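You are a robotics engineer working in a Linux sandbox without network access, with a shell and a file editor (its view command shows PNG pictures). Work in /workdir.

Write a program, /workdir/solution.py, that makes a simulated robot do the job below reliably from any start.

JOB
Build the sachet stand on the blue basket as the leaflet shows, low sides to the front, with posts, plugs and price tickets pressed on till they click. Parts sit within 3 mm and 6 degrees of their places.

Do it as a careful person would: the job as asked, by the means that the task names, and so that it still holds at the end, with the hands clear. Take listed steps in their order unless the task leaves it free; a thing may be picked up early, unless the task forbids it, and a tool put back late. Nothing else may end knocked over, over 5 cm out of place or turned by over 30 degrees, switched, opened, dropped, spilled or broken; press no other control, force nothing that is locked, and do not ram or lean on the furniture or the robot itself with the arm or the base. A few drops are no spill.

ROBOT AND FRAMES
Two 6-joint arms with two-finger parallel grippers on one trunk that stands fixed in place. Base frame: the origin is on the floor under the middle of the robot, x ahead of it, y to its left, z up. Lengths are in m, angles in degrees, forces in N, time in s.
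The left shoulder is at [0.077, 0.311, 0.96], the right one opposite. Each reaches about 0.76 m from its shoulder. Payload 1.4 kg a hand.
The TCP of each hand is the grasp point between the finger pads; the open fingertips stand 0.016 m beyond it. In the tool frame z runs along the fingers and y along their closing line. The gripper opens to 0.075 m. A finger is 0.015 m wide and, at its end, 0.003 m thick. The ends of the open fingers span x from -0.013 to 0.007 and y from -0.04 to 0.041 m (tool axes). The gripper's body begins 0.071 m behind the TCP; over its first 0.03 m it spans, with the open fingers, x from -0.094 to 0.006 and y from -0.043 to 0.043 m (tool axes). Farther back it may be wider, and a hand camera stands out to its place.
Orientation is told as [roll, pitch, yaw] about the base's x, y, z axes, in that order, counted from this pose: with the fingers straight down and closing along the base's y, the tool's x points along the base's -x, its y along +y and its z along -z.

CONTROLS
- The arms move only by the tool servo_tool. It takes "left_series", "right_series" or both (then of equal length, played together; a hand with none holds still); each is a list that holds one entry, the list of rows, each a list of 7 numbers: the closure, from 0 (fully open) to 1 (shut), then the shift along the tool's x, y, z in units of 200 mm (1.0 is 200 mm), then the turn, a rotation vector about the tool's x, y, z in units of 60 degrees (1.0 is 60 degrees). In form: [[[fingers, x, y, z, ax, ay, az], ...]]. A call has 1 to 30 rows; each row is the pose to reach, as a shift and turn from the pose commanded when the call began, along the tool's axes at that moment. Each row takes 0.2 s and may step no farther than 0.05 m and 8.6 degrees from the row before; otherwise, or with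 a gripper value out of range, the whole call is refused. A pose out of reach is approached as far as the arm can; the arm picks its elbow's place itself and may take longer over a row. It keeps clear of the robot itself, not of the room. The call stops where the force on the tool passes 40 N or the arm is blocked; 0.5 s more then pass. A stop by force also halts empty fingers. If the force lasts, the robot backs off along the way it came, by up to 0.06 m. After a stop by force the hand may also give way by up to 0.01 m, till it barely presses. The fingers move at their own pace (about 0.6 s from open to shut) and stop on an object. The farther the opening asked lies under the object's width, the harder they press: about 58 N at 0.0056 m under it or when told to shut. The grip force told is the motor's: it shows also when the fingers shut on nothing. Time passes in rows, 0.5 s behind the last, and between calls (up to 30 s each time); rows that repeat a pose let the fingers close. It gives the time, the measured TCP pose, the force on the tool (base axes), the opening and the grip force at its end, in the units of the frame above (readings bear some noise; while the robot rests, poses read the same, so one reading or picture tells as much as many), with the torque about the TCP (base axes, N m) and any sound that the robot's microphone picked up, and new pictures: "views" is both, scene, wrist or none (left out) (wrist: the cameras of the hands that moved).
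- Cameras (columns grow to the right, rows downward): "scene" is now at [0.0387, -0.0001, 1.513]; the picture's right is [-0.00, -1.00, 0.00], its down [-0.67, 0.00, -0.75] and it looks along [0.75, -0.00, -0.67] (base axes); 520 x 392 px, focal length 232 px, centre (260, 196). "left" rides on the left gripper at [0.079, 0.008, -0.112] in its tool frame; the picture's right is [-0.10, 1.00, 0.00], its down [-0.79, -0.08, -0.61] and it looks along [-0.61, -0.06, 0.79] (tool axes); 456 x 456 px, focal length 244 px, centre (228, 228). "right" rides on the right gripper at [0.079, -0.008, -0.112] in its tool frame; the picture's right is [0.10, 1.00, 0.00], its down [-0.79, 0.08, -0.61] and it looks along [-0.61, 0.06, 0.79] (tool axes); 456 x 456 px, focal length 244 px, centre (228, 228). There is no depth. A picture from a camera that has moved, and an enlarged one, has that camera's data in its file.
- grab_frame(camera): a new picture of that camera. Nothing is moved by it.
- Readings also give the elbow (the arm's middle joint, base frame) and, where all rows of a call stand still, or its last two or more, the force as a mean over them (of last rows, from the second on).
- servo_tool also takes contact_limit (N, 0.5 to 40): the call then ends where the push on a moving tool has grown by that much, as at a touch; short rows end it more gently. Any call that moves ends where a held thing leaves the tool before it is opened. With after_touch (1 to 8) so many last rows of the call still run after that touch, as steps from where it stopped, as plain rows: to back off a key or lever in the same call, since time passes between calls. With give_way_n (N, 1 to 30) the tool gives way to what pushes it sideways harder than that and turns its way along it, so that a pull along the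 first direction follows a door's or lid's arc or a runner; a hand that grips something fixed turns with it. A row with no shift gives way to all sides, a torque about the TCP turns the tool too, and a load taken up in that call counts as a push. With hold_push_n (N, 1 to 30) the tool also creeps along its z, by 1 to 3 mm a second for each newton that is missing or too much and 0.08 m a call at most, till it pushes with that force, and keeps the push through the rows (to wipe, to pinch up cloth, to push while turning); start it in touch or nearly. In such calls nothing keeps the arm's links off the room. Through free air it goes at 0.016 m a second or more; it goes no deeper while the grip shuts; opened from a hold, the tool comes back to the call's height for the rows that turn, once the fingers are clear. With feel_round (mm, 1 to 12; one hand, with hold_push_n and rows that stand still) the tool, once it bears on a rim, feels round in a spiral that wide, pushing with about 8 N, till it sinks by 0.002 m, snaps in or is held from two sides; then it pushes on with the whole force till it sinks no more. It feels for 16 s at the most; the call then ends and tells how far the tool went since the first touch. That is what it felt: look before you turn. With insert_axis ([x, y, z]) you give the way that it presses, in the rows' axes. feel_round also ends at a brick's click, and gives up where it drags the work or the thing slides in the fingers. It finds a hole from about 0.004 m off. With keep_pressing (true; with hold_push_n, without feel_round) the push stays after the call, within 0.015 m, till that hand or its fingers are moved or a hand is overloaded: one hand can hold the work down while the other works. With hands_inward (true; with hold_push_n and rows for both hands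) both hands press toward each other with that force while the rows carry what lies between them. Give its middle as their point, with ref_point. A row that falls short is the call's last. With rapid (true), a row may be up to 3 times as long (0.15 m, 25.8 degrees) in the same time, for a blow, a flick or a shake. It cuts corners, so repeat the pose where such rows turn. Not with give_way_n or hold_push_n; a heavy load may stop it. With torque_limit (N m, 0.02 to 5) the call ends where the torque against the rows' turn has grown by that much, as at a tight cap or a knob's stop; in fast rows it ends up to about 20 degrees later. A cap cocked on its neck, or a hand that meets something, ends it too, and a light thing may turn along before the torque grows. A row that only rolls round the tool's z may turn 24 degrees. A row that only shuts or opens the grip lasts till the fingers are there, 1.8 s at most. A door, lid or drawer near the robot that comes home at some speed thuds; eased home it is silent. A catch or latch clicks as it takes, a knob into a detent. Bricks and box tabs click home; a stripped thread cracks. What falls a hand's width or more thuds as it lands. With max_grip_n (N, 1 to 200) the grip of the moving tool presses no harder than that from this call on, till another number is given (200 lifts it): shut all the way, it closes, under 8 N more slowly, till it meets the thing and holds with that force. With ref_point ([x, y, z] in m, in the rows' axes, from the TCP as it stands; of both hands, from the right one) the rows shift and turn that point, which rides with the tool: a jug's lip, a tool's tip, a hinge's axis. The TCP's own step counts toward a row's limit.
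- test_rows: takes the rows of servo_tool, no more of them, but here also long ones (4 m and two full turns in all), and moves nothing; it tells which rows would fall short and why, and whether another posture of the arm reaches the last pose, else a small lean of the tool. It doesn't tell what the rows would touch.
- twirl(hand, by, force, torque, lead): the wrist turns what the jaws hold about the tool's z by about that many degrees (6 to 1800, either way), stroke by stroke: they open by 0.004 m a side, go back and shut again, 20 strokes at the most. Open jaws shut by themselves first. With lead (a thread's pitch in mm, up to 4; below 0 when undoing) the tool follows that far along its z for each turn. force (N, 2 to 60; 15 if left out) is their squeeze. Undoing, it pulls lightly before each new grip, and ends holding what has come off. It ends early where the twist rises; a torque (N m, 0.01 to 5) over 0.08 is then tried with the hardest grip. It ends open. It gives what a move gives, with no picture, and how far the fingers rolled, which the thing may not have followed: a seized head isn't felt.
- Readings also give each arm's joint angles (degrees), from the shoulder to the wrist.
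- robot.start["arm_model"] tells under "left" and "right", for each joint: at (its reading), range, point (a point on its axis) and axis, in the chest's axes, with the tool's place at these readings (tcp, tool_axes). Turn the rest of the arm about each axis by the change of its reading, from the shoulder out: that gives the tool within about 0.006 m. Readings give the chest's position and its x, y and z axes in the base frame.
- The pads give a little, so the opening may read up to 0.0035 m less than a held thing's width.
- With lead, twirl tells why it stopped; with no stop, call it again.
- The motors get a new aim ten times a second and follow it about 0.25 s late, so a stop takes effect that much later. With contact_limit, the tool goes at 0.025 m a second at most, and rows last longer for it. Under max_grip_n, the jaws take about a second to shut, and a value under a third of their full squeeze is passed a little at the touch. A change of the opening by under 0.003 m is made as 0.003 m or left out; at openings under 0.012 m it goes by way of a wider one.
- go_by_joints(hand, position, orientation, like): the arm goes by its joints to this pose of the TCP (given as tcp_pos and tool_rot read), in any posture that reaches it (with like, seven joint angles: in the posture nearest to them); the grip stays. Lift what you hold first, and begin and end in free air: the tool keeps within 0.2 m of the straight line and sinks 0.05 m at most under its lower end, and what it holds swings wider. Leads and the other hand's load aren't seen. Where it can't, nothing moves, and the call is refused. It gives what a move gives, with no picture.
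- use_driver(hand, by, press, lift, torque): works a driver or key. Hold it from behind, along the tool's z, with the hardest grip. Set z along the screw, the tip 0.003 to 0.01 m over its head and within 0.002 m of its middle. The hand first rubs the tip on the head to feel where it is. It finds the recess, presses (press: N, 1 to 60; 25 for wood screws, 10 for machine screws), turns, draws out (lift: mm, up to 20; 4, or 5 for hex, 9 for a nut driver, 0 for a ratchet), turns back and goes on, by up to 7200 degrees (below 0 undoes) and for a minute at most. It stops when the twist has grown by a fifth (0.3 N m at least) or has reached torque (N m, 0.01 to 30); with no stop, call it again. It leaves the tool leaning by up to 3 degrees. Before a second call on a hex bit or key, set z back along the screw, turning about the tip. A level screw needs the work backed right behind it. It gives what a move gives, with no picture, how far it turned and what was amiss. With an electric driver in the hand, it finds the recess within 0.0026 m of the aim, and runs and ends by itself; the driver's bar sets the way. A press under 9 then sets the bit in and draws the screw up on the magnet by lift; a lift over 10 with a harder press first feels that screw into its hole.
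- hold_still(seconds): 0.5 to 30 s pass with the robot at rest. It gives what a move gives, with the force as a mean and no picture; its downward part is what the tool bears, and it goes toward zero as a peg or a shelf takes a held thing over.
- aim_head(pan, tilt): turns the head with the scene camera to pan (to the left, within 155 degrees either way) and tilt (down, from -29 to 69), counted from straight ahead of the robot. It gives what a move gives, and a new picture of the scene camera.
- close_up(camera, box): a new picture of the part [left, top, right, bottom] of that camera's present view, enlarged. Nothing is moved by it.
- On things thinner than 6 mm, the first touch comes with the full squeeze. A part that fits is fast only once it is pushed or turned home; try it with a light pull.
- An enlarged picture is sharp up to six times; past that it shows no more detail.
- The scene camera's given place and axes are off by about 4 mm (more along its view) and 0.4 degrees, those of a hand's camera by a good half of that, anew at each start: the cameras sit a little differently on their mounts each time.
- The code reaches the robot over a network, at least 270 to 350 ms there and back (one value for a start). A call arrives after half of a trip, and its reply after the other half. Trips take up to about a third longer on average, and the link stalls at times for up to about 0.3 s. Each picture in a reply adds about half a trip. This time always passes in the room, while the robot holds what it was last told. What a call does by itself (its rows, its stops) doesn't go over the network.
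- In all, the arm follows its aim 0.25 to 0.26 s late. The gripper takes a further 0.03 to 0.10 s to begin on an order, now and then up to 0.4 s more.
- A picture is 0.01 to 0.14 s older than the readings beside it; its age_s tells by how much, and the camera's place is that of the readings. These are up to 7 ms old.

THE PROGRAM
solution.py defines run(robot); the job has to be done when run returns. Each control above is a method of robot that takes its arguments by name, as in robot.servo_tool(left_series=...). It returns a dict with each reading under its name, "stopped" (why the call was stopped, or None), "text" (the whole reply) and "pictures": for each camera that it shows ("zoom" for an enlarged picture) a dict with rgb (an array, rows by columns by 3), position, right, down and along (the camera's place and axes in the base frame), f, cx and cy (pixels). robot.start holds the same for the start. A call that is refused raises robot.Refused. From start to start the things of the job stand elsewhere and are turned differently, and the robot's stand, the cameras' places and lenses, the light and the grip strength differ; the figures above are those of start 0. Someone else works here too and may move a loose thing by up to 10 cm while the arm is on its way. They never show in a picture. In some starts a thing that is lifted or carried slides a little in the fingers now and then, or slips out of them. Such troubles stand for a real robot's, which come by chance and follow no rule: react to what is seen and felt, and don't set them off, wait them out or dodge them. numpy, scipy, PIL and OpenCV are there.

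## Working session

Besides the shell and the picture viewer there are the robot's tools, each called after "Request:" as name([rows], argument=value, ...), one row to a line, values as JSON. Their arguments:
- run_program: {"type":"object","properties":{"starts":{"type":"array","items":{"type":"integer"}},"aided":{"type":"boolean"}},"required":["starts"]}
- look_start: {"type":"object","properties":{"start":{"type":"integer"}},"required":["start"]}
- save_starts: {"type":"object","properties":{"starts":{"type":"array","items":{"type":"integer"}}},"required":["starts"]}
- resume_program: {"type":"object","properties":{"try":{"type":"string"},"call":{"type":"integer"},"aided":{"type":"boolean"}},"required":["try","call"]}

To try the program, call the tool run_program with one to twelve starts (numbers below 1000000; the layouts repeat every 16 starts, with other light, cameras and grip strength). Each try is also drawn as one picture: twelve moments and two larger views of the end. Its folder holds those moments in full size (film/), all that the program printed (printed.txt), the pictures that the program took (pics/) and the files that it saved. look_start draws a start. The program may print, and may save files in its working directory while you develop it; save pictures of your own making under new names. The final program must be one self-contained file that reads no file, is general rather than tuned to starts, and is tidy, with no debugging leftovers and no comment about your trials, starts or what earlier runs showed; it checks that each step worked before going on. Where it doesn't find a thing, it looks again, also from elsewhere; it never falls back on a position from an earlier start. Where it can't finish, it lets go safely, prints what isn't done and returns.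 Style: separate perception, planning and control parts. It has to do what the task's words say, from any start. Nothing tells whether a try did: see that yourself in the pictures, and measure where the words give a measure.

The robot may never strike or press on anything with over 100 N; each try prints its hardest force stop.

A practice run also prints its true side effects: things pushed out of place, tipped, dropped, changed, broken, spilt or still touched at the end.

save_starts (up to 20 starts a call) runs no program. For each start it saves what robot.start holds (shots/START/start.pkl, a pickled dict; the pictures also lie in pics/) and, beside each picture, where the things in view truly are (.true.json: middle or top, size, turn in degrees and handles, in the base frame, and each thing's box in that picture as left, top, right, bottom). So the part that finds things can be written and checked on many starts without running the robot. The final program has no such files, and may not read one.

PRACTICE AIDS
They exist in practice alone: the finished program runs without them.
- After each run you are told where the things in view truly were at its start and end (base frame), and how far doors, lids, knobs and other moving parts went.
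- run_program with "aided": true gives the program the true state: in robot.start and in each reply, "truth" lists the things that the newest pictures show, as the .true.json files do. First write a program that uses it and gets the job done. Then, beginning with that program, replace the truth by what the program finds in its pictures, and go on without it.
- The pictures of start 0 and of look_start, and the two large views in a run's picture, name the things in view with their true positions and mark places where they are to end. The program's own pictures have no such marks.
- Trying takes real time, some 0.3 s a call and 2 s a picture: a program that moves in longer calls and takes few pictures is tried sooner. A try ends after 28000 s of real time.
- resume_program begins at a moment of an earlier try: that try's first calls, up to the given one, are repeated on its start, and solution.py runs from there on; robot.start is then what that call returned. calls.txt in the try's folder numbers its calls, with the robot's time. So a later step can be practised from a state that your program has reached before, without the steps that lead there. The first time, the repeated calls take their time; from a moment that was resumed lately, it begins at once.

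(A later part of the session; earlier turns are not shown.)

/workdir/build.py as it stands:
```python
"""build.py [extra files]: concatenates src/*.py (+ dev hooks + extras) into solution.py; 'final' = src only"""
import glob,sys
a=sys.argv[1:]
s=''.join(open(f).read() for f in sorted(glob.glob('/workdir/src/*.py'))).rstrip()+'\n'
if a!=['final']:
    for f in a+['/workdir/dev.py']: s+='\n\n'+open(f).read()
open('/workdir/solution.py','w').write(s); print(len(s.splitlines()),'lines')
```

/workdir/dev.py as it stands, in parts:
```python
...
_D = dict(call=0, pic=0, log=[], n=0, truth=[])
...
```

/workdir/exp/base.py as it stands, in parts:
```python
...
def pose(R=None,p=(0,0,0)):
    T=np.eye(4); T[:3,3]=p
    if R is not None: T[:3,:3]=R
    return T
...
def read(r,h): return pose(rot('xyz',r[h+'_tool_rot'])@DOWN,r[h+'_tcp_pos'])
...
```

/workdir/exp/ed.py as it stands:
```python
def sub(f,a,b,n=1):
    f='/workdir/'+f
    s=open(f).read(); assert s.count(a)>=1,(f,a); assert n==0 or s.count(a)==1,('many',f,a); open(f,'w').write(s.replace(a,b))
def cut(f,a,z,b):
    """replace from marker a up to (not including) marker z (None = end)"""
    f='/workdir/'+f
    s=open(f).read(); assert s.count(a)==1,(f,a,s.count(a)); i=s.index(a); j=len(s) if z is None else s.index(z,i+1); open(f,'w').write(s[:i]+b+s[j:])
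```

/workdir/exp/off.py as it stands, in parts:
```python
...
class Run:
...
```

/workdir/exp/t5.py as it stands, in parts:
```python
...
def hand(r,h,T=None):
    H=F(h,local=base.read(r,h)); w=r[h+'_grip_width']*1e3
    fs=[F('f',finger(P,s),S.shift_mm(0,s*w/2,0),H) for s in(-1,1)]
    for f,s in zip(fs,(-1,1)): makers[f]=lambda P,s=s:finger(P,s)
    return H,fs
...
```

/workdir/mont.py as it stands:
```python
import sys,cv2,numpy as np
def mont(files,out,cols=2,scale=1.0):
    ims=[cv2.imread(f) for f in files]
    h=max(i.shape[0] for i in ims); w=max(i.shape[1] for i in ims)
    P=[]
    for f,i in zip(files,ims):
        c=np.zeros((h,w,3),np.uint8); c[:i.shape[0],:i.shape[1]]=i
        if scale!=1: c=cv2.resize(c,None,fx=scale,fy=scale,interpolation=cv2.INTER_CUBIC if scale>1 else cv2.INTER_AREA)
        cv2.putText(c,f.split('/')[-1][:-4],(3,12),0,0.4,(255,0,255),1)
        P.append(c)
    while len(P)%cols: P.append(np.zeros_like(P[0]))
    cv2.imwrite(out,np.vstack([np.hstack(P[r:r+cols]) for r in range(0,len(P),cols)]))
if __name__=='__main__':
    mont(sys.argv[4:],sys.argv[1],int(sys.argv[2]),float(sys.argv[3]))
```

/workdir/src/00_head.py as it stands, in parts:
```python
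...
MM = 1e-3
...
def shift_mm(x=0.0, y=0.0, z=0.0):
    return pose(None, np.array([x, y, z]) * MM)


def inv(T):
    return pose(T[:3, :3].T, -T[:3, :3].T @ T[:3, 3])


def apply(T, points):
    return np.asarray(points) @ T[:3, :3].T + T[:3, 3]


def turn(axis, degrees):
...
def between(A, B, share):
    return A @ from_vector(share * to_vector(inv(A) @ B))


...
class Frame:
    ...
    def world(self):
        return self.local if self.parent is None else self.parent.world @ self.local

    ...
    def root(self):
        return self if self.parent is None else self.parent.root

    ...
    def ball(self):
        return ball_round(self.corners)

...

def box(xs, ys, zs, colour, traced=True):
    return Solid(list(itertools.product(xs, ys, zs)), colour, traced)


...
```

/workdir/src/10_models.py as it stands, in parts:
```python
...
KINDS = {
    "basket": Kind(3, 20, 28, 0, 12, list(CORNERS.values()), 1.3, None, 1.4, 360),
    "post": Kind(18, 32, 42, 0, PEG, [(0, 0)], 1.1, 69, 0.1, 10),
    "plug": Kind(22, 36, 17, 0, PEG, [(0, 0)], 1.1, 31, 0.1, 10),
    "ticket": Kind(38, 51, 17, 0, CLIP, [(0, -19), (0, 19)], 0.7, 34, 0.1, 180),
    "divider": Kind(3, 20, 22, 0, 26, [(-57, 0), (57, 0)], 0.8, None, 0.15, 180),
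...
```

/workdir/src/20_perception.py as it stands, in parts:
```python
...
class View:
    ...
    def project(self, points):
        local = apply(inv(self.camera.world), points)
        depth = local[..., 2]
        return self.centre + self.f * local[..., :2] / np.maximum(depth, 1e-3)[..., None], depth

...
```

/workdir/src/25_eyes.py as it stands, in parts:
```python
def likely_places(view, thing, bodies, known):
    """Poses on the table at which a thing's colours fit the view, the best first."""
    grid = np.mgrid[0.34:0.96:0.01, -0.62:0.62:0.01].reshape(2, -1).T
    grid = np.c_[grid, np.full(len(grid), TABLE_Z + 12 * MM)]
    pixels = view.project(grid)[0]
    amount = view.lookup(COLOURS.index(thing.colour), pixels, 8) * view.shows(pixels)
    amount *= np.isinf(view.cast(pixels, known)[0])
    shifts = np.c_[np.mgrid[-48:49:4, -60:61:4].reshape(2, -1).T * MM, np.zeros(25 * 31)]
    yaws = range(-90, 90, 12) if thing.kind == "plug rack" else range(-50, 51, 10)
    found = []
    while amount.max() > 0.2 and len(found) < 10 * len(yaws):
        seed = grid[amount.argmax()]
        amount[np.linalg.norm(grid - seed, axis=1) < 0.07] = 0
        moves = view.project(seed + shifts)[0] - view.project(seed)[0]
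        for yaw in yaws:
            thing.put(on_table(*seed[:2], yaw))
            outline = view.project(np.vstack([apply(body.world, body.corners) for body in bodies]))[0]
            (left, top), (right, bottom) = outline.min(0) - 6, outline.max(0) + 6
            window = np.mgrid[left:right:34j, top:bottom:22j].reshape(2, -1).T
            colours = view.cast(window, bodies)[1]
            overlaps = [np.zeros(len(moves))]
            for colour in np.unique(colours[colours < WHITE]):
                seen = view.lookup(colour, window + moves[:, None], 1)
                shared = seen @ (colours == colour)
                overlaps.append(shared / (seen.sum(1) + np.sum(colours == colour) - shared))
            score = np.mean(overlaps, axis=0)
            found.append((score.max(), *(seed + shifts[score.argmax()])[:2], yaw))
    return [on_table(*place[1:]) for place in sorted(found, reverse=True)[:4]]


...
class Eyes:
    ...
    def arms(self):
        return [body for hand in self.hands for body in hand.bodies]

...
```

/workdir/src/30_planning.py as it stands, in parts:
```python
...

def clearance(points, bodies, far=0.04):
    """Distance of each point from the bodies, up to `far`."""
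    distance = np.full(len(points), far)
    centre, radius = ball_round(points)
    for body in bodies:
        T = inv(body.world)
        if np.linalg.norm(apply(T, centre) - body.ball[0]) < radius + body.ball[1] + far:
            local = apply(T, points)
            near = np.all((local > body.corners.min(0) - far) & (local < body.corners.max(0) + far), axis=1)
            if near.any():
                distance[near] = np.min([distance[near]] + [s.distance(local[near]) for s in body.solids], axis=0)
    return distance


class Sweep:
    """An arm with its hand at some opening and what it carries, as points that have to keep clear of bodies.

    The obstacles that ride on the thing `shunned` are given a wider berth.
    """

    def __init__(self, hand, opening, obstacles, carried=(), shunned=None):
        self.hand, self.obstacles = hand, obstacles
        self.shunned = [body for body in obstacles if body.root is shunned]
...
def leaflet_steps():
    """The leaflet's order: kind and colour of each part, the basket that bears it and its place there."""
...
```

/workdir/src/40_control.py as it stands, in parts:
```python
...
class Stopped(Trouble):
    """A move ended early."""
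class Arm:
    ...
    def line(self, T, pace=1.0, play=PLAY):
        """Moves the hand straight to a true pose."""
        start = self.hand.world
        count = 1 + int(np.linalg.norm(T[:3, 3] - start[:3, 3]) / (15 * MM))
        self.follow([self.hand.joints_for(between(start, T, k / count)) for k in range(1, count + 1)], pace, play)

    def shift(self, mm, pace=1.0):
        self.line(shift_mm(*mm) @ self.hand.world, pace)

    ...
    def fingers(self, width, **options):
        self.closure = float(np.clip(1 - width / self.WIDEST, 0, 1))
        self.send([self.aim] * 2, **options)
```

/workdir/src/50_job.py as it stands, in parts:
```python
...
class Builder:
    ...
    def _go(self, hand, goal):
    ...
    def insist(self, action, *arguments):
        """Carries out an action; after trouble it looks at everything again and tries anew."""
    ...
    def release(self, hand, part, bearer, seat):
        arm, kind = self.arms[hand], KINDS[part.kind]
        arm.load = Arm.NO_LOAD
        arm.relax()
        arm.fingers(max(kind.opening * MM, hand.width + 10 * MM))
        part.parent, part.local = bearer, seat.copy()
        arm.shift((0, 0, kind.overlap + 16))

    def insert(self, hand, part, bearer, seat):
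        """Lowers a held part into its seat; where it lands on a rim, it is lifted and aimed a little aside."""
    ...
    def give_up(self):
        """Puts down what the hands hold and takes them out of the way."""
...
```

```bash
cd /workdir && cat > exp/opt_drop.py <<'E'
_ORDER=globals().get('_ORDER',[0,2,17,1,103,207])
_dropped=set(); _MODE=[0]
_place0=Builder.place
def _place(self,hand,part,bearer,seat):
    arm=self.arms[hand]
    if _MODE[0]:
        self.setbacks=99; raise KeyError
    if self.done not in _dropped:
        _dropped.add(self.done)
        share=max(_RNG[0].uniform(-0.15,0.5),0)
        goal=shift_mm(0,0,60)@bearer.world@seat@inv(part.world)@hand.world
        if share:
            arm.shift((0,0,_RNG[0].uniform(10,40))); self._go(hand,between(hand.world,goal,share))
            arm.line(hand.world@pose(turn('y',_RNG[0].normal()*8)@turn('x',_RNG[0].normal()*5)))
        print('   DROP share %.2f at'%share,apply(part.world,part.ball[0]),'c',_D['call'])
        arm.fingers(KINDS[part.kind].opening*MM)
        raise Stopped('test drop')
    if part.kind=='plug' and len(_ORDER)<19:
        self.insert(hand,part,bearer,seat); self.release(hand,part,bearer,seat); return
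    return _place0(self,hand,part,bearer,seat)
Builder.place=_place
_RNG=[0]
def _build(self):
    _RNG[0]=np.random.default_rng(int(abs(self.bench.stand.world[0,3])*1e6))
    steps=list(leaflet_steps())
    for n in _ORDER:
        _MODE[0],n=divmod(n,100)
        kind,colour,bearer,at=steps[n]; self.done=n
        if kind=='plug': bearer='green'
        part=min([t for t in self.bench.things if (t.kind,t.colour)==(kind,colour) and (t.parent is None or getattr(t.parent,'colour',0)=='wood')],key=lambda p:p.world[1,3])
        try: self.insist(self.mount,part,self.bench.baskets[bearer],shift_mm(*at)); print('RESULT ok',n,self.setbacks)
        except KeyError:
            if _MODE[0]==2: part.source.parent=None
            self.give_up(); print('RESULT put down',n,part.root.name,part.world[:3,3])
        except Trouble as e:
            print('RESULT failed',n,e); self.give_up()
            if part in self.eyes.missing: self.bench.things.remove(part); self.eyes.missing.remove(part)
Builder.build=_build
Builder.PATIENCE=2
E
./py build.py exp/opt_drop.py
```

```text
2197 lines
```

Request:
run_program(starts=[0,6,9,11], aided=true)

```text
start 0: the program ran to its end; ended at 1304 s after 506 calls; force stops 0; side effects: none; picture: runs/022_start0/film.png
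truly, at the start (base frame, m): blue basket middle [0.635, -0.045, 0.762], turned -97.0 degrees; red basket middle [0.733, 0.218, 0.762], turned -117.0 degrees; basket divider middle [0.526, -0.256, 0.774], turned -94.0 degrees; green basket middle [0.692, -0.35, 0.762], turned -92.0 degrees; basket divider middle [0.523, -0.296, 0.774], turned -94.0 degrees; header sign middle [0.769, -0.043, 0.781], turned -90.0 degrees; blue price ticket middle [0.491, -0.106, 0.769], turned -96.0 degrees; blue post middle [0.488, 0.304, 0.788], turned -87.0 degrees; blue post middle [0.49, 0.264, 0.788], turned -87.0 degrees; blue post middle [0.492, 0.224, 0.788], turned -87.0 degrees; blue post middle [0.494, 0.184, 0.788], turned -87.0 degrees; red price ticket middle [0.503, 0.01, 0.769], turned -96.0 degrees; red post middle [0.532, 0.306, 0.788], turned -87.0 degrees; red post middle [0.534, 0.266, 0.788], turned -87.0 degrees; red post middle [0.536, 0.226, 0.788], turned -87.0 degrees; red post middle [0.538, 0.186, 0.788], turned -87.0 degrees
truly, at the end (base frame, m): blue basket middle [0.632, -0.044, 0.762], turned -96.0 degrees; basket divider middle [0.529, -0.217, 0.774], turned -94.0 degrees; red basket middle [0.733, 0.218, 0.762], turned -117.0 degrees; basket divider middle [0.526, -0.259, 0.774], turned -94.0 degrees; green basket middle [0.692, -0.35, 0.762], turned -92.0 degrees; basket divider middle [0.556, -0.244, 0.77], turned -95.0 degrees; header sign middle [0.769, -0.043, 0.781], turned -90.0 degrees; blue price ticket middle [0.577, 0.007, 0.773], turned 84.0 degrees; blue post middle [0.488, 0.304, 0.788], turned -87.0 degrees; blue post middle [0.49, 0.264, 0.788], turned -87.0 degrees; blue post middle [0.491, 0.223, 0.788], turned -87.0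 degrees; blue post middle [0.682, -0.144, 0.812], turned -121.0 degrees; red price ticket middle [0.544, 0.028, 0.757], turned -96.0 degrees; red post middle [0.532, 0.306, 0.788], turned -87.0 degrees; red post middle [0.534, 0.266, 0.788], turned -87.0 degrees; red post middle [0.536, 0.226, 0.788], turned -87.0 degrees

start 6: the program ran to its end; ended at 959 s after 412 calls; force stops 0; side effects: none; picture: runs/022_start6/film.png
truly, at the start (base frame, m): blue basket middle [0.637, -0.045, 0.762], turned -86.0 degrees; basket divider middle [0.49, -0.209, 0.774], turned -96.0 degrees; red basket middle [0.659, 0.215, 0.762], turned -94.0 degrees; basket divider middle [0.485, -0.249, 0.774], turned -96.0 degrees; green basket middle [0.676, -0.329, 0.762], turned -97.0 degrees; basket divider middle [0.481, -0.289, 0.774], turned -96.0 degrees; header sign middle [0.758, -0.05, 0.781], turned -90.0 degrees; blue price ticket middle [0.505, -0.12, 0.769], turned -81.0 degrees; blue post middle [0.462, 0.225, 0.788], turned -79.0 degrees; blue post middle [0.469, 0.186, 0.788], turned -79.0 degrees; blue post middle [0.476, 0.147, 0.788], turned -79.0 degrees; blue post middle [0.484, 0.107, 0.788], turned -79.0 degrees; red price ticket middle [0.486, -0.006, 0.769], turned -81.0 degrees; red post middle [0.505, 0.233, 0.788], turned -79.0 degrees; red post middle [0.512, 0.194, 0.788], turned -79.0 degrees; red post middle [0.52, 0.155, 0.788], turned -79.0 degrees
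truly, at the end (base frame, m): blue basket middle [0.639, -0.044, 0.762], turned -86.0 degrees; basket divider middle [0.49, -0.209, 0.774], turned -96.0 degrees; red basket middle [0.659, 0.215, 0.762], turned -94.0 degrees; basket divider middle [0.485, -0.249, 0.774], turned -96.0 degrees; green basket middle [0.676, -0.329, 0.762], turned -97.0 degrees; basket divider middle [0.482, -0.282, 0.761], turned -99.0 degrees; header sign middle [0.758, -0.05, 0.781], turned -90.0 degrees; blue price ticket middle [0.576, -0.004, 0.773], turned -86.0 degrees; blue post middle [0.461, 0.225, 0.788], turned -80.0 degrees; blue post middle [0.468, 0.186, 0.788], turned -80.0 degrees; blue post middle [0.475, 0.146, 0.788], turned -78.0 degrees; blue post middle [0.635, 0.022, 0.753], turned -71.0 degrees; red price ticket middle [0.453, -0.054, 0.757], turned -80.0 degrees; red post middle [0.505, 0.233, 0.788], turned -80.0 degrees; red post middle [0.512, 0.194, 0.788], turned -80.0 degrees; red post middle [0.519, 0.155, 0.788], turned -80.0 degrees

start 9: the program ran to its end; ended at 1398 s after 530 calls; force stops 0; side effects: stand blue post on the floor; picture: runs/022_start9/film.png
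truly, at the start (base frame, m): blue basket middle [0.622, -0.078, 0.762], turned -94.0 degrees; basket divider middle [0.509, -0.233, 0.774], turned -94.0 degrees; red basket middle [0.666, 0.203, 0.762], turned -90.0 degrees; green basket middle [0.695, -0.35, 0.762], turned -108.0 degrees; basket divider middle [0.503, -0.312, 0.774], turned -94.0 degrees; header sign middle [0.763, -0.076, 0.781], turned -82.0 degrees; blue price ticket middle [0.499, -0.082, 0.769], turned -74.0 degrees; blue post middle [0.473, 0.24, 0.788], turned -85.0 degrees; blue post middle [0.477, 0.2, 0.788], turned -85.0 degrees; blue post middle [0.48, 0.16, 0.788], turned -85.0 degrees; blue post middle [0.484, 0.121, 0.788], turned -85.0 degrees; red price ticket middle [0.467, 0.029, 0.769], turned -74.0 degrees; red post middle [0.517, 0.244, 0.788], turned -85.0 degrees; red post middle [0.52, 0.204, 0.788], turned -85.0 degrees; red post middle [0.524, 0.164, 0.788], turned -85.0 degrees; red post middle [0.528, 0.125, 0.788], turned -85.0 degrees
truly, at the end (base frame, m): blue basket middle [0.651, -0.066, 0.762], turned -93.0 degrees; basket divider middle [0.509, -0.233, 0.774], turned -93.0 degrees; red basket middle [0.666, 0.203, 0.762], turned -90.0 degrees; basket divider middle [0.506, -0.273, 0.774], turned -93.0 degrees; green basket middle [0.695, -0.35, 0.762], turned -108.0 degrees; basket divider middle [0.504, -0.313, 0.774], turned -93.0 degrees; header sign middle [0.763, -0.076, 0.781], turned -82.0 degrees; blue price ticket middle [0.594, -0.018, 0.773], turned 87.0 degrees; blue post middle [0.47, 0.236, 0.788], turned -92.0 degrees; blue post middle [0.478, 0.196, 0.788], turned -90.0 degrees; blue post middle [0.328, -1.028, 0.009], turned 104.0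 degrees; blue post middle [0.639, -0.057, 0.753], turned -135.0 degrees; red price ticket middle [0.423, 0.032, 0.757], turned -74.0 degrees; red post middle [0.513, 0.244, 0.788], turned -90.0 degrees; red post middle [0.521, 0.205, 0.788], turned -85.0 degrees; red post middle [0.529, 0.165, 0.788], turned -91.0 degrees

start 11: the program ran to its end; ended at 1139 s after 478 calls; force stops 0; side effects: stand knob on the floor; picture: runs/022_start11/film.png
truly, at the start (base frame, m): blue basket middle [0.609, -0.071, 0.762], turned -87.0 degrees; basket divider middle [0.476, -0.232, 0.774], turned -104.0 degrees; red basket middle [0.736, 0.209, 0.762], turned -104.0 degrees; basket divider middle [0.466, -0.27, 0.774], turned -104.0 degrees; green basket middle [0.678, -0.356, 0.762], turned -104.0 degrees; basket divider middle [0.457, -0.309, 0.774], turned -104.0 degrees; header sign middle [0.736, -0.07, 0.781], turned -91.0 degrees; blue price ticket middle [0.474, -0.104, 0.769], turned -83.0 degrees; blue post middle [0.488, 0.234, 0.788], turned -102.0 degrees; blue post middle [0.48, 0.195, 0.788], turned -102.0 degrees; blue post middle [0.472, 0.156, 0.788], turned -102.0 degrees; blue post middle [0.464, 0.117, 0.788], turned -102.0 degrees; red price ticket middle [0.459, 0.011, 0.769], turned -83.0 degrees; red post middle [0.531, 0.225, 0.788], turned -102.0 degrees; red post middle [0.523, 0.186, 0.788], turned -102.0 degrees; red post middle [0.515, 0.147, 0.788], turned -102.0 degrees
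truly, at the end (base frame, m): blue basket middle [0.609, -0.071, 0.762], turned -87.0 degrees; basket divider middle [0.476, -0.231, 0.774], turned -103.0 degrees; red basket middle [0.736, 0.209, 0.762], turned -104.0 degrees; basket divider middle [0.466, -0.269, 0.774], turned -103.0 degrees; green basket middle [0.678, -0.356, 0.762], turned -104.0 degrees; basket divider middle [0.609, -0.071, 0.77], turned -87.0 degrees; header sign middle [0.736, -0.07, 0.781], turned -91.0 degrees; blue price ticket middle [0.547, -0.029, 0.773], turned -87.0 degrees; blue post middle [0.486, 0.235, 0.788], turned -104.0 degrees; blue post middle [0.477, 0.196, 0.788], turned -104.0 degrees; blue post middle [0.466, 0.158, 0.788], turned -103.0 degrees; blue post middle [0.674, -0.163, 0.812], turned -102.0 degrees; red price ticket middle [0.505, 0.026, 0.757], turned -79.0 degrees; red post middle [0.529, 0.224, 0.788], turned -104.0 degrees; red post middle [0.519, 0.185, 0.788], turned -105.0 degrees; red post middle [0.509, 0.147, 0.788], turned -104.0 degrees
```

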